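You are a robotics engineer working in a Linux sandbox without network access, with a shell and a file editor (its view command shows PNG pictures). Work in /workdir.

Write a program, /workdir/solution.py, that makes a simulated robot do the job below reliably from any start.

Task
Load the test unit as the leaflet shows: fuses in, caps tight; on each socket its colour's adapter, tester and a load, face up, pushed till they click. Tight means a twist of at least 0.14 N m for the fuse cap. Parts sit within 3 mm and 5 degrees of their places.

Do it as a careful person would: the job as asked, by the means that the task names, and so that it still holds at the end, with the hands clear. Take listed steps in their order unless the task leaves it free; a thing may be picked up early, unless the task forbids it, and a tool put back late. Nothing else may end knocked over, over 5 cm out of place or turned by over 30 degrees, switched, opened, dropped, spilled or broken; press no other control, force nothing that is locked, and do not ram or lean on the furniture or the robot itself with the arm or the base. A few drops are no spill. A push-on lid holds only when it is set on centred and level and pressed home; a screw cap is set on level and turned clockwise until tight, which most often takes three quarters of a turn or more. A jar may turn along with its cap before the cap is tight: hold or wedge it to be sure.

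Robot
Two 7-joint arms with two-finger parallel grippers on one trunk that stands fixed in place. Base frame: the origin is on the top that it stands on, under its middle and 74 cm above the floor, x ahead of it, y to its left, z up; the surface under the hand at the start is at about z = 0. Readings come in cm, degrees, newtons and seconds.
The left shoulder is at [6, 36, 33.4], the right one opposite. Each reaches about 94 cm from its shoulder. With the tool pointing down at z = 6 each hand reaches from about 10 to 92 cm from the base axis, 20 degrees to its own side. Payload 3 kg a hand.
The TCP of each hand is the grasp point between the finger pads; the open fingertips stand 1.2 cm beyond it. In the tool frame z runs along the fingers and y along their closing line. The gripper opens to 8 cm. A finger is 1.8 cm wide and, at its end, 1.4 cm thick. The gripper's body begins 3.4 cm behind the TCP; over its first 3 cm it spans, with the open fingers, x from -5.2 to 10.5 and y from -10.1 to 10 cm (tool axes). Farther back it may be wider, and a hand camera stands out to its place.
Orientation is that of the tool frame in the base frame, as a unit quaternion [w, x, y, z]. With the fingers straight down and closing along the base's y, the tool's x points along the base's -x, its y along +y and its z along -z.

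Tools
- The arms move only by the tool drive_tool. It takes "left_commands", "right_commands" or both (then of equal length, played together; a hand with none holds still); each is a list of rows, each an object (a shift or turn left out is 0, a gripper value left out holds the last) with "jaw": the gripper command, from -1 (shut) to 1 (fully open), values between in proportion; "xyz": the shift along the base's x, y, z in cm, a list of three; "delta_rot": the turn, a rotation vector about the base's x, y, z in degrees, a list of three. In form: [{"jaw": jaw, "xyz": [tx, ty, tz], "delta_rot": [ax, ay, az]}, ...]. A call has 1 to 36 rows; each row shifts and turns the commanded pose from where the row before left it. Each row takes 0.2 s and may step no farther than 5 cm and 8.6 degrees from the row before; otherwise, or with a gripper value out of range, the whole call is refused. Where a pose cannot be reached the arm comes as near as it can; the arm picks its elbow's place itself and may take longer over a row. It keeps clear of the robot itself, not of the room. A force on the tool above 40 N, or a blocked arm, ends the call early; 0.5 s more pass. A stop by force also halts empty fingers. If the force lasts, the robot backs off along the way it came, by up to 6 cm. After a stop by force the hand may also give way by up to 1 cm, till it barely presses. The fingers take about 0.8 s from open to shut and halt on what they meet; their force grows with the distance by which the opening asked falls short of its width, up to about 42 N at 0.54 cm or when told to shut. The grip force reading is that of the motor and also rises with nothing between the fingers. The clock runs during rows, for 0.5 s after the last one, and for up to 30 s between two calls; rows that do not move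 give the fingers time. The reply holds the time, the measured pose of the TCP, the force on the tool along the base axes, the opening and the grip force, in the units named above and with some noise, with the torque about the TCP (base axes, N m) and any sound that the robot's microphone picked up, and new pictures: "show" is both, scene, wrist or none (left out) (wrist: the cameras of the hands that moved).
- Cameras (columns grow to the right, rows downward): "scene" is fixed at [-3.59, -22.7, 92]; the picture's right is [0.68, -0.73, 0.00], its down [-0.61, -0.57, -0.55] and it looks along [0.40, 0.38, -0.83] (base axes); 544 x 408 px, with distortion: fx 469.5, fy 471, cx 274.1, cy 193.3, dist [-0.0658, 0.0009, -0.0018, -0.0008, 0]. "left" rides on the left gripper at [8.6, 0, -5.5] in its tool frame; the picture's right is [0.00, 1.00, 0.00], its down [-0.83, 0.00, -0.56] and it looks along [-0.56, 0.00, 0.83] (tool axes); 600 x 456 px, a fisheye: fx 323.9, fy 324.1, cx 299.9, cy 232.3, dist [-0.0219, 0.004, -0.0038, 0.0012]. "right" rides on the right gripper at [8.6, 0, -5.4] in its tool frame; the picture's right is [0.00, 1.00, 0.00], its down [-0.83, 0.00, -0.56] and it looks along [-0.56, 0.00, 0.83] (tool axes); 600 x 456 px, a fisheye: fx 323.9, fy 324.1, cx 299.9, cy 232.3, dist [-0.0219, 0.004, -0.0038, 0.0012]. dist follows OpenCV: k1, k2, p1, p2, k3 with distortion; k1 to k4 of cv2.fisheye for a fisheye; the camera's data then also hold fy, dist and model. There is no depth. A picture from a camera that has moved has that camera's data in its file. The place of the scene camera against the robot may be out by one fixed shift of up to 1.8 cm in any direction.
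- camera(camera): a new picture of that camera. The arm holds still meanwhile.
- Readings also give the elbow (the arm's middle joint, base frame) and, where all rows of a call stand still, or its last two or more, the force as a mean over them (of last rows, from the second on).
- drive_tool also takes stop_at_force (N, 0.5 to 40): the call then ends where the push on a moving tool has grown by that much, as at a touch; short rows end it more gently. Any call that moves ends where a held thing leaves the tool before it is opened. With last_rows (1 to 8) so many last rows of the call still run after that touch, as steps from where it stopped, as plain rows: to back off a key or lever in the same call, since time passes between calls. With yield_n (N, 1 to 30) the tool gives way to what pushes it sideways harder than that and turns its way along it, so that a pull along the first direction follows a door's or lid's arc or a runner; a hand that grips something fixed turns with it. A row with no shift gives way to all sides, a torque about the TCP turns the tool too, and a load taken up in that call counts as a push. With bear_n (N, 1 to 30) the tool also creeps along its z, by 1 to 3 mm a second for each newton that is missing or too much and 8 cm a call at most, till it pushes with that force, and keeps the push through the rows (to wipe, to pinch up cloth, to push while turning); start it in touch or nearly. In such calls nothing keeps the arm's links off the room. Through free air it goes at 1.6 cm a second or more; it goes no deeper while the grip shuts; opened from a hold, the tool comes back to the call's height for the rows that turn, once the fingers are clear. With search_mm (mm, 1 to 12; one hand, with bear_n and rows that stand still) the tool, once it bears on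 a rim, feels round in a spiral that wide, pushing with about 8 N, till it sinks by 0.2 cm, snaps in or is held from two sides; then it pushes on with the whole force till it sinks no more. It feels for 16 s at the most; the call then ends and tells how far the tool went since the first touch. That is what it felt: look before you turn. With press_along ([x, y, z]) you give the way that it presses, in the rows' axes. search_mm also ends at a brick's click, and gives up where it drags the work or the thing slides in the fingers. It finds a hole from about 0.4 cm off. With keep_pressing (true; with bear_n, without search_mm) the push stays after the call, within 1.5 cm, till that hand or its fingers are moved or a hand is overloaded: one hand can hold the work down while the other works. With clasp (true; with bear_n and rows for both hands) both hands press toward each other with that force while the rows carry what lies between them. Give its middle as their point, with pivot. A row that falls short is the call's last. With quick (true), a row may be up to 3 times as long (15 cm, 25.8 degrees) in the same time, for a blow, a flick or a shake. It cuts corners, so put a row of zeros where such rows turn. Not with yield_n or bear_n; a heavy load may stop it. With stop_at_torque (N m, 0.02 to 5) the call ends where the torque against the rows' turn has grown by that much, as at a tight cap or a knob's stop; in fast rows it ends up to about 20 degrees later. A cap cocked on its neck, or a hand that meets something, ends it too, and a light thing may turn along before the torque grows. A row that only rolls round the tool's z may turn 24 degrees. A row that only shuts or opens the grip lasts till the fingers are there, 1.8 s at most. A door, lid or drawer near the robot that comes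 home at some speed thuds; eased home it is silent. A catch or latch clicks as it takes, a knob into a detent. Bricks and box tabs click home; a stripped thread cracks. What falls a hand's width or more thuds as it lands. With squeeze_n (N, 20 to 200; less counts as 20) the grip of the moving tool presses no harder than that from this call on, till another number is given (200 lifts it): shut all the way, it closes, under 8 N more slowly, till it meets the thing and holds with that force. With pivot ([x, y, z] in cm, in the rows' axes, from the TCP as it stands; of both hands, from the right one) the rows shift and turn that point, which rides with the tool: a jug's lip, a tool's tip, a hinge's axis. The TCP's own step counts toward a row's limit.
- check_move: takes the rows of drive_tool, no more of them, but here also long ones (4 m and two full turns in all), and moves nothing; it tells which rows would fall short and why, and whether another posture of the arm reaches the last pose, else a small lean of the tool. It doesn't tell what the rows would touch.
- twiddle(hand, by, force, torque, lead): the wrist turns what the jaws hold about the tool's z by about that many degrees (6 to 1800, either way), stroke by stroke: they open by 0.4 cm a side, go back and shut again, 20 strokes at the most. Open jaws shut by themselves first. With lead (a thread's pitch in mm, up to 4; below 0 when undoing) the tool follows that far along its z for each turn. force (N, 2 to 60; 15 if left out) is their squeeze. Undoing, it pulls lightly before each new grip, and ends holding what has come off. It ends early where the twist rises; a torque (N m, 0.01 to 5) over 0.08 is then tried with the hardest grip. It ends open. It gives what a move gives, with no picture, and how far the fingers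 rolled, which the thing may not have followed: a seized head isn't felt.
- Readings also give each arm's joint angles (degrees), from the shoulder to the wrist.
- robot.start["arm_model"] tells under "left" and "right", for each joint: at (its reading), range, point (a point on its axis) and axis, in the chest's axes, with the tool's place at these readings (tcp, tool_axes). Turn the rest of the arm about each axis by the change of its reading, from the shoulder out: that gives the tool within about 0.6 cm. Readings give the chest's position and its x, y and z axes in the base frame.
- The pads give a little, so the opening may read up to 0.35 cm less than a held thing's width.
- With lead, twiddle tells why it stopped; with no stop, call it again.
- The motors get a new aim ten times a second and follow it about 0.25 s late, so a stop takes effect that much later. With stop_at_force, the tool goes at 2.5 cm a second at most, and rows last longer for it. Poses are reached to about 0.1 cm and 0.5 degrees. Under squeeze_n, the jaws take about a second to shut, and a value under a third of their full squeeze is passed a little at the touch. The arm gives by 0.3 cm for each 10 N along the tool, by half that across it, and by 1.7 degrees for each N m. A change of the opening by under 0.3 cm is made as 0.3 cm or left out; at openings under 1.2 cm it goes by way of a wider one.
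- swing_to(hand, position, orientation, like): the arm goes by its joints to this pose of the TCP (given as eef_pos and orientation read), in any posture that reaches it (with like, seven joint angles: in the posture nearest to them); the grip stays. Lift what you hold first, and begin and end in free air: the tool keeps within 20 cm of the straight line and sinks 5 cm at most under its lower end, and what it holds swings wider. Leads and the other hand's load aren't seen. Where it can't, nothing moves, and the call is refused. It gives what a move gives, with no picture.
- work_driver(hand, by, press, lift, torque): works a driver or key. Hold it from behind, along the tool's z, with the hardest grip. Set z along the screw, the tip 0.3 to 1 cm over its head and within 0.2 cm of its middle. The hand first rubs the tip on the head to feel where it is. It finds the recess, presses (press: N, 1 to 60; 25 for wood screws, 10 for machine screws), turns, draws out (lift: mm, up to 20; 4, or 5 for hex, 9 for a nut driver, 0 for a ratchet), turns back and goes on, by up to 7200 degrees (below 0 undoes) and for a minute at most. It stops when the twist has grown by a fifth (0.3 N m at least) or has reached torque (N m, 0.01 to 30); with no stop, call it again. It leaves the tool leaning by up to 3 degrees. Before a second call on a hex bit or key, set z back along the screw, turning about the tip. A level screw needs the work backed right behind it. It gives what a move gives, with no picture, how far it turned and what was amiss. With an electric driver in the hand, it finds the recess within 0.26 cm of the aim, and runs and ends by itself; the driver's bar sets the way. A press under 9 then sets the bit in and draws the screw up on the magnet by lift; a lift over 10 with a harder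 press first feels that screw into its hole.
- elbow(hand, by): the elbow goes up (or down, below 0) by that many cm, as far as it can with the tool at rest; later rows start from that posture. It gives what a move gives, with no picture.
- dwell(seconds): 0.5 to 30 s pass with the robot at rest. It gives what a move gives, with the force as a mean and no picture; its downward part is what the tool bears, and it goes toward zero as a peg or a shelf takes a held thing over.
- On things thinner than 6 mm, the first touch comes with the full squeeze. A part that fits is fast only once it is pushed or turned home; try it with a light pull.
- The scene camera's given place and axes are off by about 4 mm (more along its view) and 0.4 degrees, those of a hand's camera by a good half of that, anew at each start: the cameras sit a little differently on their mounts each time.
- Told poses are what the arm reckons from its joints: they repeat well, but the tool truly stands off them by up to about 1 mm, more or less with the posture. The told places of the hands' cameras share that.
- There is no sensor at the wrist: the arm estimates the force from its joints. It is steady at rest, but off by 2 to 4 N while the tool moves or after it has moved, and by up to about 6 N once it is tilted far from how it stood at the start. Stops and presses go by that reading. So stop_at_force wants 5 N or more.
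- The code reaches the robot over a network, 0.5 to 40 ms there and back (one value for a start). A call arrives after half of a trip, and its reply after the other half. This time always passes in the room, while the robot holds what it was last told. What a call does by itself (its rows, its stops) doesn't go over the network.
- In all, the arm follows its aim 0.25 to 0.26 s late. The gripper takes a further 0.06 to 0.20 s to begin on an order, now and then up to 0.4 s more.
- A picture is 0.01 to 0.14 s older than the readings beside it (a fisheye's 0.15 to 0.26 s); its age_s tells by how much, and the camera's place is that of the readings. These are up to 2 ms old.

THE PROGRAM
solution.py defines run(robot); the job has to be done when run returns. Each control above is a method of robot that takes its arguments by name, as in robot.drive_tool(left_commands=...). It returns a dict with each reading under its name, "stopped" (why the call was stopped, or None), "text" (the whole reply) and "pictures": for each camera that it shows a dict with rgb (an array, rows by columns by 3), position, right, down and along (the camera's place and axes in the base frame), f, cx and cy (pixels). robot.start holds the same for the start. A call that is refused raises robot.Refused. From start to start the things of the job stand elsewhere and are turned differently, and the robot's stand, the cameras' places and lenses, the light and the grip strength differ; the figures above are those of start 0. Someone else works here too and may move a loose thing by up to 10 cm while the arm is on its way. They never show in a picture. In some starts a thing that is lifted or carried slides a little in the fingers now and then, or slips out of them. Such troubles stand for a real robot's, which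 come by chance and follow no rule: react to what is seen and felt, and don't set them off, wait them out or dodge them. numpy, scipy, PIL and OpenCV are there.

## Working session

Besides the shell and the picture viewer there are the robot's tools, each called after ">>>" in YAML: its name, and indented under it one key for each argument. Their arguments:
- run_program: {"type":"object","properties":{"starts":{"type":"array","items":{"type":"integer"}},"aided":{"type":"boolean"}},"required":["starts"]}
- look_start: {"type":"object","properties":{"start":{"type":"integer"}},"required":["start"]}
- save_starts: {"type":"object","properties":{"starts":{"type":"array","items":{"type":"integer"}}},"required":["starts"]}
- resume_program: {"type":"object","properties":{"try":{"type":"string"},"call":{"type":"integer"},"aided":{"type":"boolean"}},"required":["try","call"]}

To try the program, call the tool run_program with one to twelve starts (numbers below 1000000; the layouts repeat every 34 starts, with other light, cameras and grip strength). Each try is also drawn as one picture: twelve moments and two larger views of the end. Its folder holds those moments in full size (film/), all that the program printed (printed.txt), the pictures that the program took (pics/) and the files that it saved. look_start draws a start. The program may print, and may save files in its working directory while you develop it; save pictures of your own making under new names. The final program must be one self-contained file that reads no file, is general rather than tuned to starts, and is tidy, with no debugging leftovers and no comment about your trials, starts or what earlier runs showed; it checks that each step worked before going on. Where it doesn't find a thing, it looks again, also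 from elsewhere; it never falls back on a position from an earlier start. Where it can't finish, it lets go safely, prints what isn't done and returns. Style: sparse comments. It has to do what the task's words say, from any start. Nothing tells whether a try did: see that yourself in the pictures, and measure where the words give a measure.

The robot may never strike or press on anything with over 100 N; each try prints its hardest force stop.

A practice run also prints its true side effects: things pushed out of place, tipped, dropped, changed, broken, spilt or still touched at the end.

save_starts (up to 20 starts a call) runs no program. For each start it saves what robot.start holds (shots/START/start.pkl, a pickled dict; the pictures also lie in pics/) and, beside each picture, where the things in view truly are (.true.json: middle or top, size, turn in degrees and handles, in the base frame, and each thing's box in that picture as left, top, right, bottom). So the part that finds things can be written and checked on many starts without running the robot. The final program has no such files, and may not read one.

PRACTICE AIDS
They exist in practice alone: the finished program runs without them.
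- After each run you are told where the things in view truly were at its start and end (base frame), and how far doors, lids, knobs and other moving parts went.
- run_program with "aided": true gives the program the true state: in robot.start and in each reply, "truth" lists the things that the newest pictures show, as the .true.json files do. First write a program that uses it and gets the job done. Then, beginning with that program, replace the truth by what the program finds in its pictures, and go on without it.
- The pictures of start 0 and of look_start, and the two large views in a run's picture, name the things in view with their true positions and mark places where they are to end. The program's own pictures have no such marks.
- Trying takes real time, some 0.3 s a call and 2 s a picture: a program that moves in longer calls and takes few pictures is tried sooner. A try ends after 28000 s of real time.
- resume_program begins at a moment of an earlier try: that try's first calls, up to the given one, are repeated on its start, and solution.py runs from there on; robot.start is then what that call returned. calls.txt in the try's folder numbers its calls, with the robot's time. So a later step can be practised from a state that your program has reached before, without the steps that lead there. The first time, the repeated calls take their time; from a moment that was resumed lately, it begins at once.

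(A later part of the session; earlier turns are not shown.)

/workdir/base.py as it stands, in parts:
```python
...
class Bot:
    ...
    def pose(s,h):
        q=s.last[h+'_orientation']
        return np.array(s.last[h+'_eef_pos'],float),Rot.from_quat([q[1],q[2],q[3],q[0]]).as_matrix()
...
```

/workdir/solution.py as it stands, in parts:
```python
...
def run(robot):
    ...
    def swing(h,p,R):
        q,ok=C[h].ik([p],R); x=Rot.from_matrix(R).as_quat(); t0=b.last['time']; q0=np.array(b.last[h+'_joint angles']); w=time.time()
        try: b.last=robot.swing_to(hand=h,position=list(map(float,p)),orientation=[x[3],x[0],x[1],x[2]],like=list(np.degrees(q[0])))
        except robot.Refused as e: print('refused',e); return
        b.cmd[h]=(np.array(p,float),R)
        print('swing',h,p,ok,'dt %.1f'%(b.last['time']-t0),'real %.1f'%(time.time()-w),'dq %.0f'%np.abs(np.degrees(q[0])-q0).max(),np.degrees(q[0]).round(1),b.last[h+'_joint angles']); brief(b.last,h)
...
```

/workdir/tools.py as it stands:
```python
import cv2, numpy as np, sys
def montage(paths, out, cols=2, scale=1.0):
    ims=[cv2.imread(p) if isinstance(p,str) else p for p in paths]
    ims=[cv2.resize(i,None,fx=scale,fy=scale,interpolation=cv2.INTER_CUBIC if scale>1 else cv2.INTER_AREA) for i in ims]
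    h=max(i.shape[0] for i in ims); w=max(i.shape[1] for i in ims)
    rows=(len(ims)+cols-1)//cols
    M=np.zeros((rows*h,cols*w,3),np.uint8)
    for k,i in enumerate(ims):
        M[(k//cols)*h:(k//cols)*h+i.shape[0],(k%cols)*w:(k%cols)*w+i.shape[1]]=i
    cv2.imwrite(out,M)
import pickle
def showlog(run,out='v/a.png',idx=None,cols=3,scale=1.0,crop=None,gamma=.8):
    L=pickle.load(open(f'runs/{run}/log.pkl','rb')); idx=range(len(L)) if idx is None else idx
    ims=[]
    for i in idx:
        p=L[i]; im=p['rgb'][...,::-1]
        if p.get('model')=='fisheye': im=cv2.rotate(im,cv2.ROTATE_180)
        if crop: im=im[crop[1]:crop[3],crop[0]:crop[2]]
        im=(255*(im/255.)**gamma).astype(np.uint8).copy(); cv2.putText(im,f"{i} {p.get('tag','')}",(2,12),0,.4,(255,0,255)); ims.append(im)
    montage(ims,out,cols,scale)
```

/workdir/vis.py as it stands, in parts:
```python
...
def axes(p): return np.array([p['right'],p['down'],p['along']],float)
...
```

View /workdir/v/a.png

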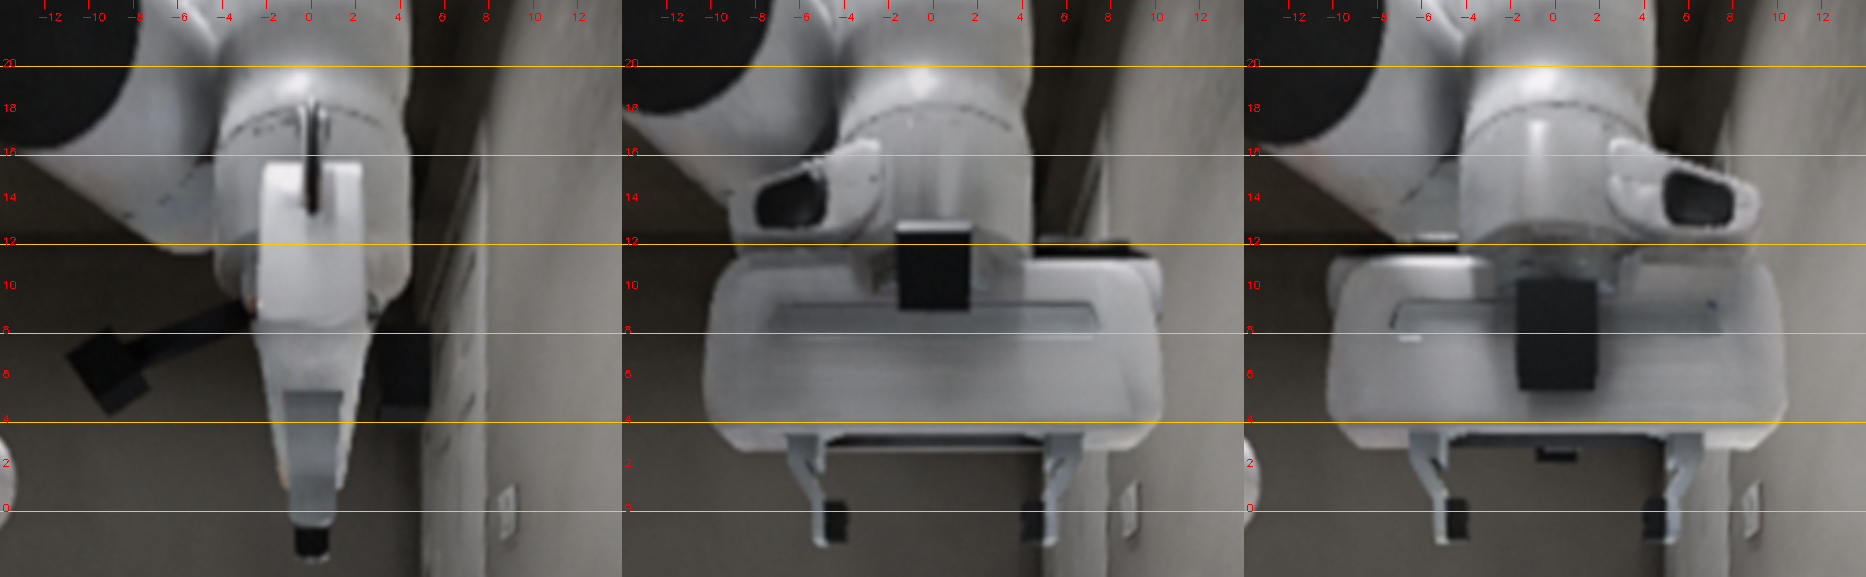

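```bash
mkdir -p /workdir/src && cd /workdir/src && cat > a_head.py <<'EOF'
"""Loads the adapter test unit: fuses, caps, adapters, testers and loads, in that order.

Lengths are in cm and angles in degrees. A tool pose is (x, y, z, yaw, pitch): at yaw and pitch 0
the fingers point down and close along y; pitch leans the wrist away from the hand's camera.
"""
import itertools

import cv2
import numpy as np
from scipy import ndimage
from scipy.optimize import least_squares
from scipy.spatial.transform import Rotation

COLOURS = ("red", "yellow", "green", "blue")
HUES = {"red": (357, 14), "yellow": (48, 13), "green": (135, 35), "blue": (222, 20), "gold": (41, 12)}
DOWN = np.diag([-1.0, 1.0, -1.0])
CAMERA_IN_TOOL = np.array([8.6, 0.0, -5.45])

# The unit's frame lies on the table, under the middle of the row of socket faces; x points into it.
CHANNEL_Y = (11.25, 3.75, -3.75, -11.25)
PORT_Z = 3.18
HOLDER_X = 4.7
HOLDER_Z = 6.48


class Failed(Exception):
    pass


def turn(axis, degrees):
    return Rotation.from_euler(axis, degrees, degrees=True).as_matrix()


def wrap(degrees, period=360):
    return (degrees + period / 2) % period - period / 2


def ramp(value, low, high):
    return np.clip((value - low) / (high - low), 0, 1)


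def unit_vector(v):
    return v / (np.linalg.norm(v, axis=-1, keepdims=True) + 1e-12)


def grid(*axes):
    return np.stack(np.meshgrid(*axes, indexing="ij"), -1)


class Frame:
    """A rigid pose; calling it maps local points to the parent's axes."""

    def __init__(self, origin=(0, 0, 0), axes=np.eye(3)):
        self.origin, self.axes = np.array(origin, float), np.array(axes, float)

    @staticmethod
    def flat(x, y, z=0.0, yaw=0.0):
        return Frame((x, y, z), turn("z", yaw))

    @staticmethod
    def tool(pose):
        return Frame(pose[:3], turn("z", pose[3]) @ turn("y", pose[4]) @ DOWN)

    def __call__(self, points):
        return np.asarray(points) @ self.axes.T + self.origin

    def __matmul__(self, other):
        return Frame(self(other.origin), self.axes @ other.axes)

    def inverse(self):
        return Frame(-self.origin @ self.axes, self.axes.T)

    def local(self, points):
        return (np.asarray(points) - self.origin) @ self.axes

    def nudged(self, step):
        return self @ Frame(step[:3], Rotation.from_rotvec(step[3:6], degrees=True).as_matrix())

    @property
    def yaw(self):
        return np.degrees(np.arctan2(self.axes[1, 0], self.axes[0, 0]))

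    @property
    def tilt(self):
        return np.degrees(np.arccos(np.clip(self.axes[2, 2], -1, 1)))


EOF
cat > b_view.py <<'EOF'
class View:
    """A picture, white-balanced, with its camera and a mask of the pixels that the hand leaves free."""

    def __init__(self, picture, opening=8.0, mount=Frame()):
        self.told = Frame(picture["position"], np.transpose([picture[k] for k in ("right", "down", "along")]))
        self.camera = self.told @ mount
        self.focal = np.array([picture["f"], picture["fy"]])
        self.centre = np.array([picture["cx"], picture["cy"]])
        self.dist = picture["dist"]
        self.fisheye = picture["model"] == "fisheye"
        rgb = picture["rgb"].astype(np.float32)
        self.free = self.hand_mask(rgb.shape[:2], opening)
        pixels = rgb[::4, ::4].reshape(-1, 3)
        pale = pixels[(np.ptp(pixels, axis=1) < 0.3 * pixels.max(1)) & (pixels.min(1) > 40)]
        if len(pale) > 100:
            rgb *= 140 / np.median(pale.mean(1)) / np.median(pale / pale.mean(1, keepdims=True), 0)
        self.rgb = cv2.GaussianBlur(rgb, (0, 0), 0.6)
        self.maps = {}

    def pixel(self, points, camera=None):
        return self.lens((camera or self.camera).local(points))

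    def lens(self, points):
        k, xy, depth = self.dist, points[..., :2], points[..., 2]
        radius = np.hypot(xy[..., 0], xy[..., 1]) + 1e-9
        if self.fisheye:
            a = np.arctan2(radius, depth)
            scale = a * (1 + a * a * (k[0] + a * a * (k[1] + a * a * (k[2] + a * a * k[3])))) / radius
        else:
            a = np.minimum(radius / np.maximum(depth, 1e-3), 1.5)
            scale = a * (1 + a * a * (k[0] + a * a * k[1])) / radius
        return xy * scale[..., None] * self.focal + self.centre

    def hand_mask(self, shape, opening):
        free = np.ones(shape, np.uint8)
        if self.fisheye:
            camera = Frame(CAMERA_IN_TOOL, turn("y", -34.25) @ turn("z", 90))
            for low, high in hand_boxes(opening)[:5]:
                box = grid(*[np.linspace(a - 0.2, b + 0.2, 9) for a, b in zip(low, high)]).reshape(-1, 3)
                cv2.fillConvexPoly(free, cv2.convexHull(self.pixel(box, camera).astype(np.int32)), 0)
            rows, columns = np.indices(shape)
            free[np.hypot(columns - self.centre[0], rows - self.centre[1]) > 335] = 0
        free[[0, -1]] = free[:, [0, -1]] = 0
        return free.astype(np.float32)

    def colour(self, name):
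        """How much each pixel has the named colour, from 0 to 1."""
        if "hsv" not in self.maps:
            self.maps["hsv"] = cv2.cvtColor(self.rgb, cv2.COLOR_RGB2HSV)
        if name not in self.maps:
            hue, saturation, value = cv2.split(self.maps["hsv"])
            saturation = saturation * value / (value + 8)
            if name == "dark":
                self.maps[name] = ramp(value, 85, 55) * ramp(saturation, 0.5, 0.35)
            else:
                middle, width = HUES[name]
                self.maps[name] = ramp(saturation, 0.3, 0.5) * ramp(abs(wrap(hue - middle)), 1.5 * width, width)
        return self.maps[name]

    @staticmethod
    def sample(image, pixels):
        flat = np.float32(pixels).reshape(-1, pixels.shape[-2], 2)
        return cv2.remap(image, flat, None, cv2.INTER_LINEAR).reshape(pixels.shape[:-1] + image.shape[2:])


def hand_boxes(opening):
    """The hand as boxes (low and high corner) in tool axes: fingers, body, block, camera and wrist."""
    half, boxes = opening / 2, []
    for side in (-1, 1):
        for inner, outer, back, front, x in ((0, 1.4, -1.0, 1.2, 0.9), (0.8, 2.6, -3.4, -1.0, 1.1)):
            ys = sorted((side * (half + inner), side * (half + outer)))
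            boxes.append(((-x, ys[0], back), (x, ys[1], front)))
    return boxes + [((-1.6, -10.1, -5.4), (1.6, 10.1, -3.4)), ((-2.6, -10.1, -10.4), (2.6, 10.1, -5.4)),
                    ((-5.2, -1.5, -9.0), (-2.6, 1.5, -4.8)), ((7.0, -1.5, -8.2), (11.0, 1.5, -4.1)),
                    ((2.6, -1.5, -9.4), (7.0, 1.5, -6.6)), ((-5.0, -5.0, -22.0), (5.0, 5.0, -10.4))]


def plan_view(views, names, points):
    """Mean colour maps over the views that see the given points, and how many do."""
    total, seen = np.zeros((len(names),) + points.shape[:-1], np.float32), 0
    for view in views:
        pixels = view.pixel(points)
        free = view.sample(view.free, pixels)
        total += [view.sample(view.colour(name), pixels) * free for name in names]
        seen = seen + free
    return total / np.maximum(seen, 1), seen


def stamp(boxes, yaw, cell):
    """A kernel that takes the weighted means over boxes (weight, x0, x1, y0, y1), turned by yaw."""
    n = int(max(np.hypot(max(-x0, x1), max(-y0, y1)) for _, x0, x1, y0, y1 in boxes) / cell) + 1
    x, y = np.moveaxis(grid(*[np.arange(-n, n + 1) * cell] * 2) @ turn("z", yaw)[:2, :2], -1, 0)
    kernel = np.zeros(x.shape, np.float32)
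    for weight, x0, x1, y0, y1 in boxes:
        inside = ramp(np.minimum.reduce([x - x0, x1 - x, y - y0, y1 - y]), -cell / 2, cell / 2)
        kernel += weight * inside / inside.sum()
    return kernel


# The colour patch on each socket and the label behind each holder: x from, x to, half width, height.
UNIT_MARKS = ((0.22, 1.66, 2.48, 5.22), (6.56, 7.92, 2.81, 5.72))


def find_unit(views):
    """The unit's rough frame from its eight colour marks, and a score up to 1."""
    cell = 0.4
    xs, ys = np.arange(20, 75, cell), np.arange(-70, 70, cell)
    best = (0, None)
    for view in views:
        layers = [plan_view([view], COLOURS, grid(xs, ys, [z])[:, :, 0])[0] for *_, z in UNIT_MARKS]
        for yaw in range(-30, 31, 3):
            score = 0
            for maps, (x0, x1, half, _) in zip(layers, UNIT_MARKS):
                for layer, y in zip(maps, CHANNEL_Y):
                    boxes = [(1, x0, x1, y - half, y + half), (-0.5, x1 + 0.6, x1 + 2.4, y - half, y + half),
                             (-0.5, x0 - 2.4, x0 - 0.6, y - half, y + half)]
                    score = score + ramp(cv2.filter2D(layer, -1, stamp(boxes, yaw, cell)), 0, 1) / 8
            i, j = np.unravel_index(score.argmax(), score.shape)
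            if score[i, j] > best[0]:
                best = (score[i, j], Frame.flat(xs[i], ys[j], 0, yaw))
    return best


EOF
cd /workdir && cat > ld.py <<'EOF'
import glob,sys,types
def source(): return ''.join(open(f).read() for f in sorted(glob.glob('/workdir/src/*.py')))
open('/workdir/built.py','w').write(source())
sys.path.insert(0,'/workdir')
from built import *
import pickle,time,json
from tools import montage
np.set_printoptions(precision=2,suppress=True,linewidth=200)
EOF
cat > t1.py <<'EOF'
from ld import *
ims=[]
for s in range(34):
    r=pickle.load(open(f'shots/{s}/start.pkl','rb')); out=[]; t=time.time()
    for k,p in r['pictures'].items():
        v=View(p); sc,f=find_unit([v]); out.append('%s %.2f %s %.0f'%(k,sc,f.origin[:2] if f else None,f.yaw if f else 0))
        if s in(0,2,4) : ims.append(np.uint8(np.clip(v.rgb*(.5+.5*v.free[...,None]),0,255))[...,::-1])
    print(s,' | '.join(out),'%.1f'%(time.time()-t))
montage(ims,'v/a.png',3)
EOF
python3 t1.py
```

```text
0 scene 0.76 [46.8 19.2] 0 | right 0.76 [45.2 20. ] 0 | left 0.79 [45.2 20.4] 0 1.8
1 scene 0.79 [46.  20.8] 0 | right 0.77 [45.2 20. ] 0 | left 0.84 [45.2 19.6] 0 1.8
2 scene 0.75 [ 46.  -20.4] 0 | right 0.78 [ 44.8 -20.4] 0 | left 0.49 [ 45.2 -20. ] 0 1.9
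3 scene 0.80 [45.2 19.6] 0 | right 0.84 [44.8 20. ] 0 | left 0.79 [45.6 19.2] 0 1.8
4 scene 0.74 [ 46.  -19.2] 0 | right 0.74 [ 45.2 -19.6] 0 | left 0.14 [ 50.8 -20. ] 0 1.9
5 scene 0.78 [45.2 18.4] 0 | right 0.73 [45.2 20. ] 0 | left 0.72 [44.8 20.4] 0 1.8
6 scene 0.79 [46. 20.] 0 | right 0.75 [45.2 20.4] 0 | left 0.81 [44.8 20. ] 0 1.8
7 scene 0.77 [ 47.2 -22. ] 0 | right 0.76 [ 45.2 -20. ] 0 | left 0.45 [ 44.4 -19.6] 0 1.8
8 scene 0.77 [46.4 20.4] 0 | right 0.75 [45.2 20. ] 0 | left 0.75 [45.2 20. ] 0 1.8
9 scene 0.75 [ 45.6 -21.6] 0 | right 0.77 [ 44.8 -20. ] 0 | left 0.64 [ 44.8 -20. ] 0 1.7
10 scene 0.79 [45.2 19.2] 0 | right 0.81 [44.8 20. ] 0 | left 0.76 [45.2 20.4] 0 1.8
11 scene 0.79 [ 46.  -20.4] 0 | right 0.73 [ 45.2 -20. ] 0 | left 0.20 [ 51.2 -20. ] 0 1.8
12 scene 0.75 [ 44.8 -19.2] 0 | right 0.82 [ 44.8 -19.6] 0 | left 0.65 [ 45.2 -20. ] 0 1.8
13 scene 0.74 [44.8 20. ] 0 | right 0.73 [44.8 20. ] 0 | left 0.79 [45.6 19.2] 0 1.8
14 scene 0.73 [ 44.  -19.6] 0 | right 0.75 [ 44.8 -19.6] 0 | left 0.60 [ 44.8 -19.6] 0 1.8
15 scene 0.75 [ 46.4 -21.2] 0 | right 0.77 [ 45.2 -20. ] 0 | left 0.13 [ 51.6 -19.2] 0 1.8
16 scene 0.76 [ 46.4 -21.6] 0 | right 0.83 [ 45.2 -20.4] 0 | left 0.39 [ 45.2 -20.4] 0 1.7
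17 scene 0.76 [ 45.6 -19.6] 0 | right 0.74 [ 44.8 -20. ] 0 | left 0.46 [ 45.2 -20. ] 0 1.7
18 scene 0.78 [46.  30.4] 0 | right 0.79 [44.8 30.4] 0 | left 0.77 [45.2 30. ] 0 1.7
19 scene 0.75 [46. 22.] 0 | right 0.80 [44.8 20.4] 0 | left 0.77 [45.6 20.4] 0 1.8
20 scene 0.74 [46.8 18.8] 0 | right 0.74 [45.2 20.4] 0 | left 0.78 [45.2 20.4] 0 1.8
21 scene 0.77 [46.  32.4] 0 | right 0.62 [45.2 30. ] 0 | left 0.76 [45.6 29.6] 0 1.7
22 scene 0.75 [ 46.8 -16.4] 0 | right 0.76 [ 44.8 -19.6] 0 | left 0.42 [ 45.2 -20. ] 0 1.6
23 scene 0.76 [45.2 19.6] 0 | right 0.80 [45.2 19.6] 0 | left 0.80 [45.2 20.8] 0 1.6
24 scene 0.76 [ 46.4 -18.4] 0 | right 0.75 [ 45.2 -20. ] 0 | left 0.24 [ 45.6 -20.8] 3 1.7
25 scene 0.82 [46.  20.4] 0 | right 0.75 [45.2 20. ] 0 | left 0.80 [44.8 20. ] 0 1.7
26 scene 0.78 [45.6 20.4] 0 | right 0.84 [44.8 20. ] 0 | left 0.83 [45.2 20. ] 0 1.7
27 scene 0.75 [ 46.  -16.4] 0 | right 0.76 [ 44.8 -19.6] 0 | left 0.51 [ 45.2 -20. ] 0 1.7
28 scene 0.80 [45.6 21.2] 0 | right 0.74 [44.8 20.4] 0 | left 0.79 [44.8 20. ] 0 1.8
29 scene 0.79 [ 45.6 -20.8] 0 | right 0.71 [ 45.2 -19.6] 0 | left 0.54 [ 45.2 -20. ] 0 1.7
30 scene 0.75 [ 46.  -19.6] 0 | right 0.76 [ 45.6 -20. ] 0 | left 0.26 [ 45.2 -20.4] 3 1.7
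31 scene 0.62 [44.8 20. ] 0 | right 0.79 [44.4 20. ] 0 | left 0.78 [45.6 20. ] 0 1.7
32 scene 0.62 [45.2 20. ] 0 | right 0.72 [44.8 20. ] 0 | left 0.79 [45.2 19.6] 0 1.8
33 scene 0.78 [ 45.2 -18.8] 0 | right 0.80 [ 44.8 -20. ] 0 | left 0.32 [ 44.4 -20.4] 0 1.8
```

View /workdir/v/a.png

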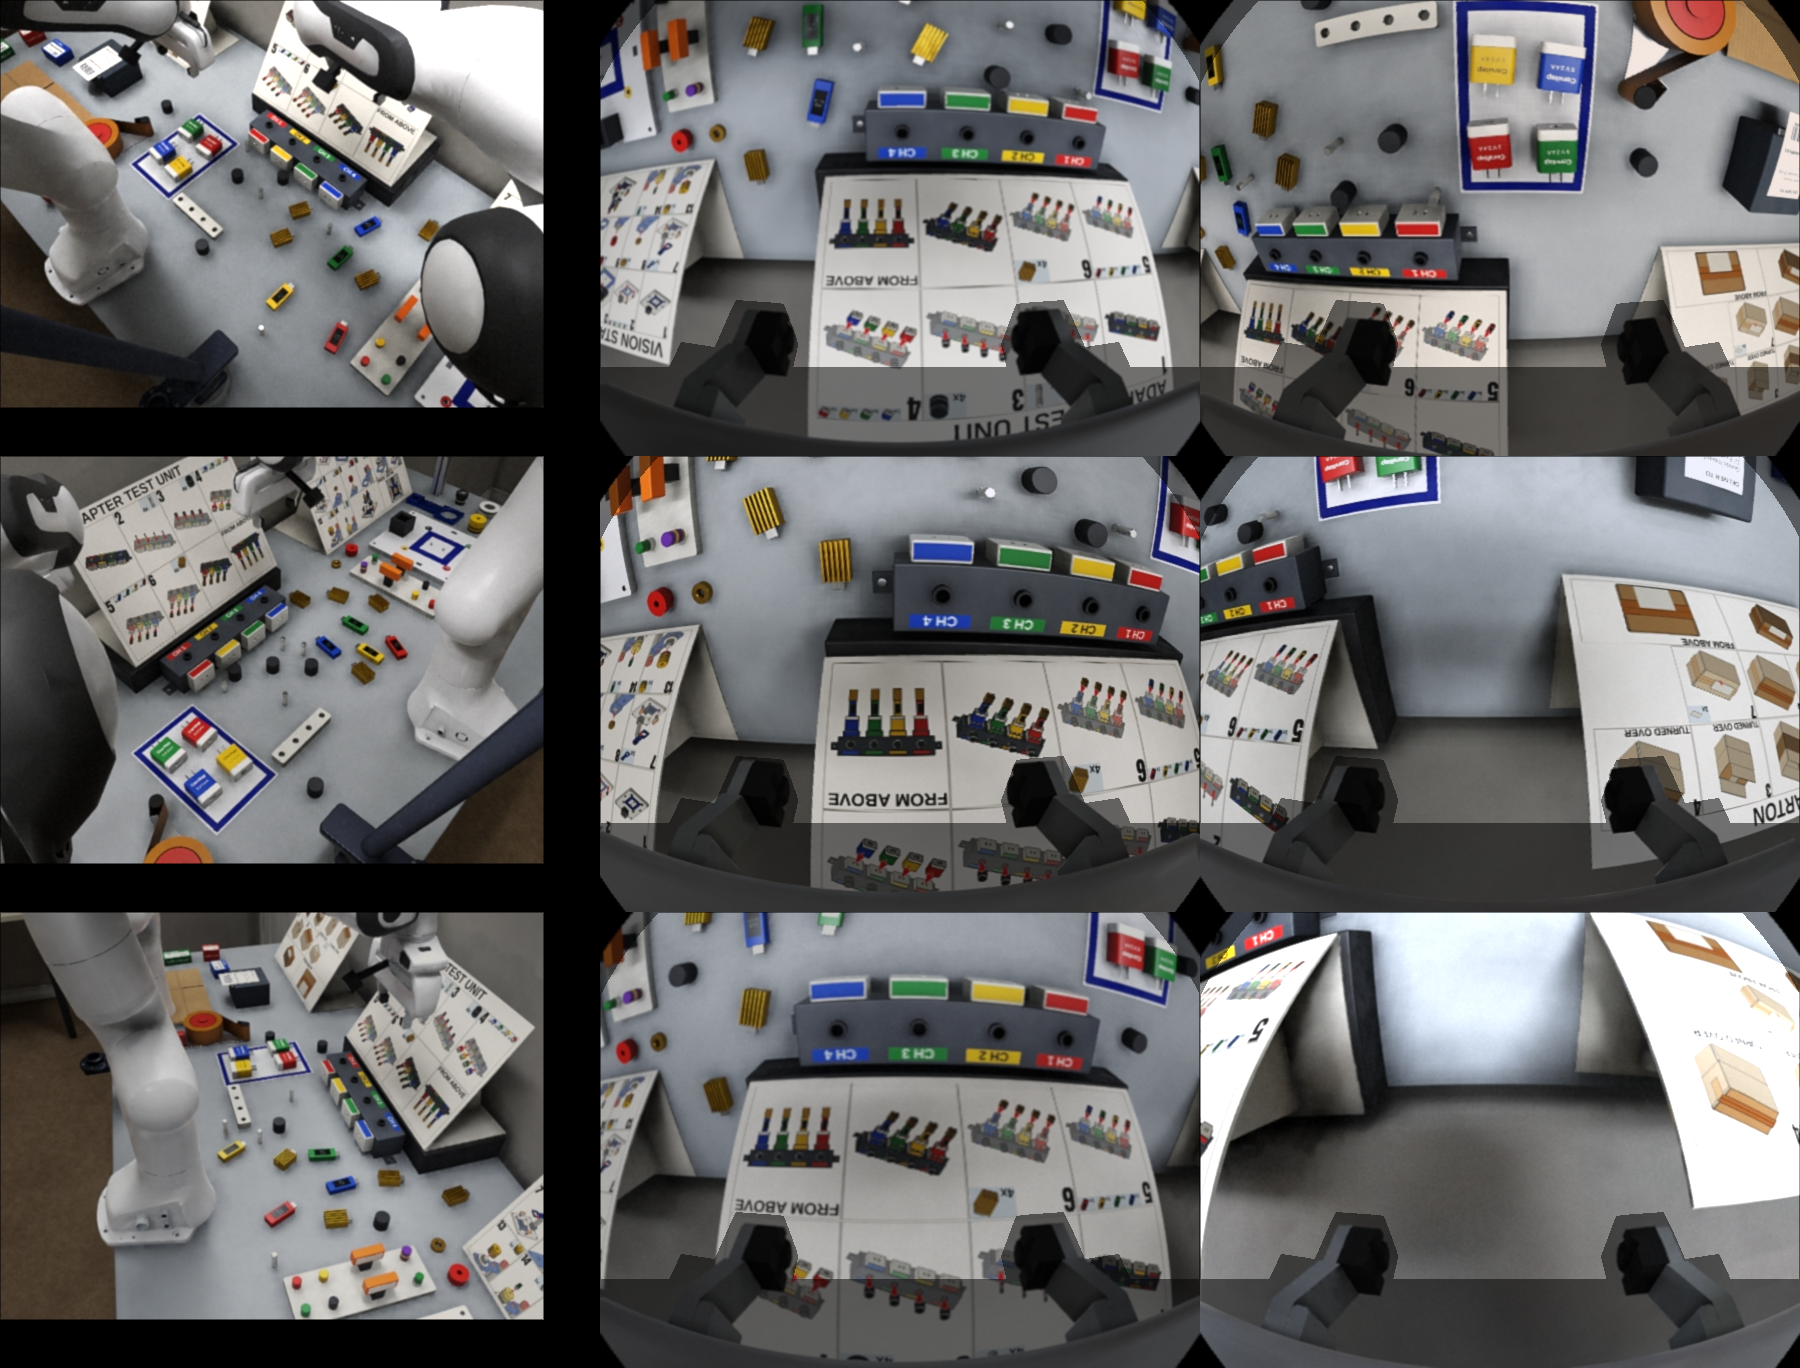

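```bash
cd /workdir && python3 -c "
from ld import *
r=pickle.load(open('shots/0/start.pkl','rb'))
for h in ('left','right'):
    m=r['arm_model'][h]; print(h); 
    for k in m: print(k,m[k])
L=pickle.load(open('runs/005_start0/log.pkl','rb'))
for i in list(range(0,35,2)):
    v=View(L[i]); raw=L[i]['rgb'].astype(np.float32)
    P=np.array([[[58,20,10.8],[47,16.3,5.7],[46,23.75,5.22],[30,0,0],[40,50,0]]])
    px=v.pixel(P); print(i,v.sample(raw,px)[0].mean(1), v.sample(v.free,px)[0], raw[445,300])
"
```

```text
left
at [3.0, -48.72, -12.87, 164.37, -10.74, 64.02, -0.84]
range [[-164.0, 164.0], [-99.0, 99.0], [-164.0, 164.0], [6.0, 174.0], [-164.0, 164.0], [-33.0, 179.0], [-209.0, 119.0]]
point [[6.0, 36.0, 0.0], [6.0, 36.0, 0.0], [-17.72, 37.24, 20.85], [-12.32, 38.8, 26.9], [25.72, 40.89, 17.36], [25.72, 40.89, 17.36], [34.52, 41.01, 6.66]]
axis [[0.0, 0.0, -1.0], [0.0523, 0.9986, 0.0], [0.7505, -0.0393, -0.6597], [-0.0957, 0.9812, -0.1674], [-0.8989, -0.013, 0.438], [-0.0144, 0.9999, 0.0002], [0.0, -0.0002, 1.0]]
slides [False, False, False, False, False, False, False]
tcp [34.52, 41.02, -3.34]
tool_axes [[-1.0, 0.0003, 0.0], [0.0003, 1.0, 0.0002], [0.0, 0.0002, -1.0]]
right
at [7.1, 13.17, 43.46, 101.76, -9.67, 68.84, 53.29]
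range [[-164.0, 164.0], [-99.0, 99.0], [-164.0, 164.0], [6.0, 174.0], [-164.0, 164.0], [-33.0, 179.0], [-209.0, 119.0]]
point [[6.0, -36.0, 0.0], [6.0, -36.0, 0.0], [13.14, -35.11, 30.77], [18.23, -28.76, 29.41], [42.49, 1.49, 23.16], [42.49, 1.49, 23.16], [47.75, 8.55, 12.46]]
axis [[0.0, 0.0, 1.0], [-0.1236, 0.9923, 0.0], [0.2261, 0.0281, 0.9737], [-0.7543, 0.6375, 0.1567], [0.5573, 0.748, -0.3604], [-0.8019, 0.5974, -0.0001], [0.0004, 0.0005, -1.0]]
slides [False, False, False, False, False, False, False]
tcp [47.76, 8.55, 2.46]
tool_axes [[-1.0, -0.0004, -0.0004], [-0.0004, 1.0, 0.0005], [0.0004, 0.0005, -1.0]]
0 [ 54.2   16.93 137.42   0.   106.55] [1. 1. 1. 0. 1.] [225. 230. 226.]
2 [ 48.09  91.96 150.82   0.   100.32] [1. 1. 1. 0. 1.] [240. 246. 240.]
4 [163.45 138.12 120.25 152.24   0.  ] [1. 1. 1. 1. 0.] [225. 230. 228.]
6 [188.31  23.11 133.97   0.   106.65] [1. 1. 1. 0. 1.] [214. 216. 216.]
8 [102.51  31.24 125.13   0.    80.02] [0. 1. 1. 0. 0.] [210. 213. 211.]
10 [248.28  15.7  120.68   0.     0.  ] [1. 1. 1. 0. 0.] [251. 253. 254.]
12 [90.15 30.83 84.88  0.    0.  ] [0. 1. 1. 0. 0.] [3. 5. 3.]
14 [144.28   0.   145.71   0.    85.1 ] [0. 0. 1. 0. 1.] [157. 160. 157.]
16 [ 86.09  69.62 160.81   0.    54.45] [0. 1. 1. 0. 1.] [228. 232. 229.]
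18 [213.95  36.92 150.55 153.05  58.96] [0. 0. 1. 1. 1.] [184. 174. 171.]
20 [  0.   208.38 168.98 172.42   0.  ] [0. 1. 1. 1. 0.] [176. 155.  65.]
22 [115.53  84.36 162.73 122.48   0.  ] [0. 0. 1. 1. 0.] [18. 20. 21.]
24 [235.29  95.92 169.15 142.02 120.29] [0. 0. 0. 1. 1.] [243. 240. 238.]
26 [  0.     0.     0.   125.97   0.  ] [0. 0. 0. 1. 0.] [112. 115. 114.]
28 [ 0.   76.92 74.31 49.69  0.  ] [0. 0. 0. 1. 0.] [136. 150. 159.]
30 [227.16  18.34 163.53 159.1    0.  ] [0. 0. 1. 1. 0.] [207. 211. 208.]
32 [  0.     0.     0.   128.83   0.  ] [0. 0. 0. 1. 0.] [165. 168. 164.]
34 [ 0.    0.    0.   40.58  0.  ] [0. 0. 0. 1. 0.] [60. 63. 69.]
```

```bash
cd /workdir/src && python3 - <<'EOF'
s=open('b_view.py').read()
old=s[s.index('        pixels = rgb[::4, ::4]'):s.index('        self.rgb = cv2.GaussianBlur')]
new='''        table = self.pixel(grid(np.arange(8, 62), np.arange(-70, 70), [0])[:, :, 0])
        table = self.sample(rgb, table)[self.sample(self.free, table) > 0.9]
        table = table[(np.ptp(table, axis=1) < 0.3 * table.max(1)) & (table.min(1) > 40)]
        if len(table) > 50:
            rgb *= 140 / np.median(table.mean(1)) / np.median(table / table.mean(1, keepdims=True), 0)
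'''
s=s.replace(old,new)
s=s.replace('''hand_boxes(opening)[:5]:''','''hand_boxes(opening)[:4]:''')
s=s.replace('''            rows, columns = np.indices(shape)
''','''            edge = self.pixel(np.linspace((1.6, -14, -3.2), (1.6, 14, -3.2), 30), camera)
            cv2.fillPoly(free, [np.vstack([edge, [[900, 900], [-300, 900]]]).astype(np.int32)], 0)
            rows, columns = np.indices(shape)
''')
open('b_view.py','w').write(s)
EOF
cat > m_arm.py <<'EOF'
class Arm:
    """One arm. Rows are steps from the commanded pose, so that pose is kept here as `aim`."""

    def __init__(self, robot, side):
        self.robot, self.side, self.reply = robot, side, robot.start
        model = robot.start["arm_model"][side]
        self.shoulder = np.add(model["point"][0], robot.start["chest position"])[:2]
        self.sense = np.sign(model["axis"][0][2])
        self.roll_range = np.sort(-self.sense * np.array(model["range"][6]))
        self.aim = self.frame
        self.mount = Frame()

    def read(self, name):
        return self.reply[f"{self.side}_{name}"]

    @property
    def frame(self):
        w, x, y, z = self.read("orientation")
        return Frame(self.read("eef_pos"), Rotation.from_quat([x, y, z, w]).as_matrix())

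    @property
    def pose(self):
        closing, along = self.aim.axes[:, 1], self.aim.axes[:, 2]
        yaw = np.degrees(np.arctan2(-closing[0], closing[1]))
        return np.r_[self.aim.origin, yaw, np.degrees(np.arctan2(-along @ turn("z", yaw)[:, 0], -along[2]))]

    def look(self):
        picture = self.robot.camera(camera=self.side)["pictures"][self.side]
        view = View(picture, self.read("grip_width"), self.mount)
        view.tool = self.frame
        return view

    def polar(self, pose):
        """The pose as the wrist's radius and bearing from the shoulder, height, roll and pitch."""
        x, y = (Frame.tool(pose)((0, 0, -WRIST))[:2] - self.shoulder)
        bearing = np.degrees(np.arctan2(y, x))
        middle = self.roll_range.mean()
        return np.array([np.hypot(x, y), bearing, pose[2], wrap(pose[3] - bearing - middle) + middle, pose[4]])

    def reaches(self, pose):
        radius, _, _, roll, _ = self.polar(pose)
        return 30 < radius < 78 and self.roll_range[0] + 10 < roll < self.roll_range[1] - 10

    def arc(self, start, goal):
        """Poses that take the wrist round the shoulder, which keeps it out of the arm's dead zone."""
        poses = []
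        for radius, bearing, z, roll, pitch in np.linspace(self.polar(start), self.polar(goal), 25)[1:]:
            lean = turn("z", bearing + roll)[:2, 0] * WRIST * np.sin(np.radians(pitch))
            poses.append(np.r_[self.shoulder + radius * turn("z", bearing)[:2, 0] - lean, z, bearing + roll, pitch])
        return poses

    def rows(self, poses, step=4.8):
        """Evenly filled rows along the polyline through the poses, and the frame they end in."""
        frames = [self.aim] + [p if isinstance(p, Frame) else Frame.tool(p) for p in poses]
        places = np.array([f.origin for f in frames])
        turns = Rotation.from_matrix([f.axes for f in frames])
        cost = np.maximum(np.linalg.norm(np.diff(places, axis=0), axis=1) / step,
                          np.degrees((turns[1:] * turns[:-1].inv()).magnitude()) / 8.4)
        clock = np.r_[0, np.cumsum(np.where(cost > 1.2, np.ceil(cost), cost + 1e-6))]
        ticks = np.linspace(0, clock[-1], int(np.ceil(clock[-1] - 1e-3)) + 1 + (clock[-1] <= 1e-3))
        places = np.transpose([np.interp(ticks, clock, c) for c in places.T])
        turns = Slerp(clock, turns)(ticks)
        steps = zip(np.diff(places, axis=0), (turns[1:] * turns[:-1].inv()).as_rotvec(degrees=True))
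        return [{"xyz": shift.tolist(), "delta_rot": spin.tolist()} for shift, spin in steps]

    def can_follow(self, poses):
        rows = self.rows(poses, step=12)
        return len(rows) <= 36 and self.robot.check_move(**{f"{self.side}_commands": rows})

    def send(self, rows, **options):
        """Plays the rows and returns why they ended early, or None."""
        for first in range(0, len(rows), 36):
            start, chunk = self.aim, rows[first:first + 36]
            self.reply = self.robot.drive_tool(**{f"{self.side}_commands": chunk}, **options)
            for row in chunk:
                spin = Rotation.from_rotvec(row.get("delta_rot", (0, 0, 0)), degrees=True).as_matrix()
                self.aim = Frame(self.aim.origin + row.get("xyz", 0), spin @ self.aim.axes)
            stopped = self.reply["stopped"] or ("out of reach" if "out of reach" in self.reply["text"] else None)
            if stopped and "stop_at_force" in options and "now the measured" not in stopped:
                way = unit_vector(self.aim.origin - start.origin)
                self.aim = Frame(start.origin + way * ((self.frame.origin - start.origin) @ way), start.axes)
            elif stopped or "bear_n" in options:
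                self.aim = self.frame
            if stopped:
                return stopped
        return None

    def move(self, *poses, step=4.8, opening=None, rest=0, **options):
        rows = self.rows(poses, step) + [{}] * rest
        if opening is not None:
            rows[0]["jaw"] = opening / 4 - 1
        return self.send(rows, **options)


EOF
sed -i 's/from scipy.spatial.transform import Rotation/from scipy.spatial.transform import Rotation, Slerp/; s/^CAMERA_IN_TOOL = .*/&\nWRIST = 21.0/' a_head.py
cd /workdir && cat > devtail.py <<'EOF'


import pickle as _pk, time as _tm
np.set_printoptions(precision=2, suppress=True, linewidth=220)
class Recorder:
    def __init__(s, robot):
        s.r = robot; s.start = robot.start; s.Refused = robot.Refused; s.f = open('rec.pkl', 'wb'); s.n = 0; s.last = robot.start; s.t0 = _tm.time()
        s.put('start', {}, robot.start)
    def put(s, name, k, reply):
        d = dict(reply)
        if d.get('pictures'):
            d['pictures'] = {c: dict(p, rgb=cv2.imencode('.png', p['rgb'], [cv2.IMWRITE_PNG_COMPRESSION, 1])[1]) for c, p in d['pictures'].items()}
        _pk.dump((name, k, d), s.f); s.f.flush()
    def __getattr__(s, name):
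        def call(**k):
            s.n += 1
            try: reply = getattr(s.r, name)(**k)
            except s.r.Refused as e:
                s.put(name, k, {'refused': str(e)}); print('   REFUSED', name, e); raise
            s.put(name, k, reply)
            if 'time' in reply: s.last = reply
            odd = [l[:220] for l in reply.get('text', '').split('\n') if 'out of reach' in l or (l.startswith('stopped') and 'as was asked' not in l) or l.startswith('heard')]
            if odd and name != 'check_move': print('   [%d] t=%s' % (s.n, reply.get('time')), odd)
            return reply
        return call
EOF
cat > mk.py <<'EOF'
import sys,glob
src=''.join(open(f).read() for f in sorted(glob.glob('/workdir/src/*.py')))
if sys.argv[1]=='final': out=src.rstrip()+'\n'
else: out=src+open('/workdir/devtail.py').read()+'\n'+open('/workdir/'+sys.argv[1]).read()
open('/workdir/solution.py','w').write(out); compile(out,'solution.py','exec'); print(len(out.split('\n')),'lines')
EOF
cat > e1.py <<'EOF'
SURVEY = [(-5, -30, 32, 30, 20), (-22, -28, 32, 15, 24), (-22, -9, 32, 0, 24), (-5, -14, 27, 65, 12), (-5, -6, 32, 0, 20),
          (-5, 14, 27, -65, 12), (-22, 9, 32, 0, 24), (-22, 28, 32, -15, 24), (-5, 30, 32, -30, 20)]
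def eye(unit,x,y,z,yaw,pitch):
    yaw+=unit.yaw
    return np.r_[unit((x,y,z))-Frame.tool((0,0,0,yaw,pitch))(CAMERA_IN_TOOL),yaw,pitch]
def run(robot):
    robot=Recorder(robot)
    sc,unit=find_unit([View(p) for p in robot.start['pictures'].values()])
    arms=sorted((Arm(robot,s) for s in ('left','right')),key=lambda a:np.linalg.norm(a.shoulder-unit.origin[:2]))
    arm,idle=arms
    print(sc,unit.origin,arm.side)
    out=np.sign(idle.shoulder[1])
    for a in (idle,arm):
        r,b,z,roll,p=a.polar(a.pose)
        way=[np.r_[a.shoulder+min(r,42)*turn('z',b)[:2,0],35,0,0]]
        if a is idle: way+=a.arc(way[0],np.r_[a.shoulder+36*turn('z',35*out)[:2,0],38,0,0])
        a.move(*way); print(a.side,a.read('eef_pos'),a.read('joint angles'),a.reply['time'])
    for v in SURVEY:
        p=eye(unit,*v)
        print(v,p,arm.reaches(p),arm.move(*arm.arc(arm.pose,p),rest=1),arm.read('eef_pos'),arm.read('joint angles'),arm.reply['time'])
        arm.look()
    arm.look()
    s=np.sign(arm.shoulder[1])
    arm.move(*arm.arc(arm.pose,np.r_[arm.shoulder+(34,0),16,0,0])); print(arm.read('joint angles'))
    first=True
    for az in (0,-35*s,65*s):
      for r in (10.5,12,14,17,21):
        for pitch in (25,35,45,55):
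          for roll in (0,):
            g=np.r_[arm.shoulder+r*turn('z',az)[:2,0],3,az+roll,pitch]
            if not arm.reaches(g): continue
            for mode in ('up','axis'):
                h=g+[0,0,9,0,0] if mode=='up' else np.r_[Frame.tool(g)((0,0,-10)),g[3:]]
                c=arm.can_follow(arm.arc(arm.pose,h)+[g])
                if first: print(c); first=False
                print(az,r,pitch,mode,'rw %.1f'%arm.polar(g)[0],c and c['text'][:230].replace('\n',' / '))
EOF
python3 mk.py e1.py
```

```text
371 lines
```

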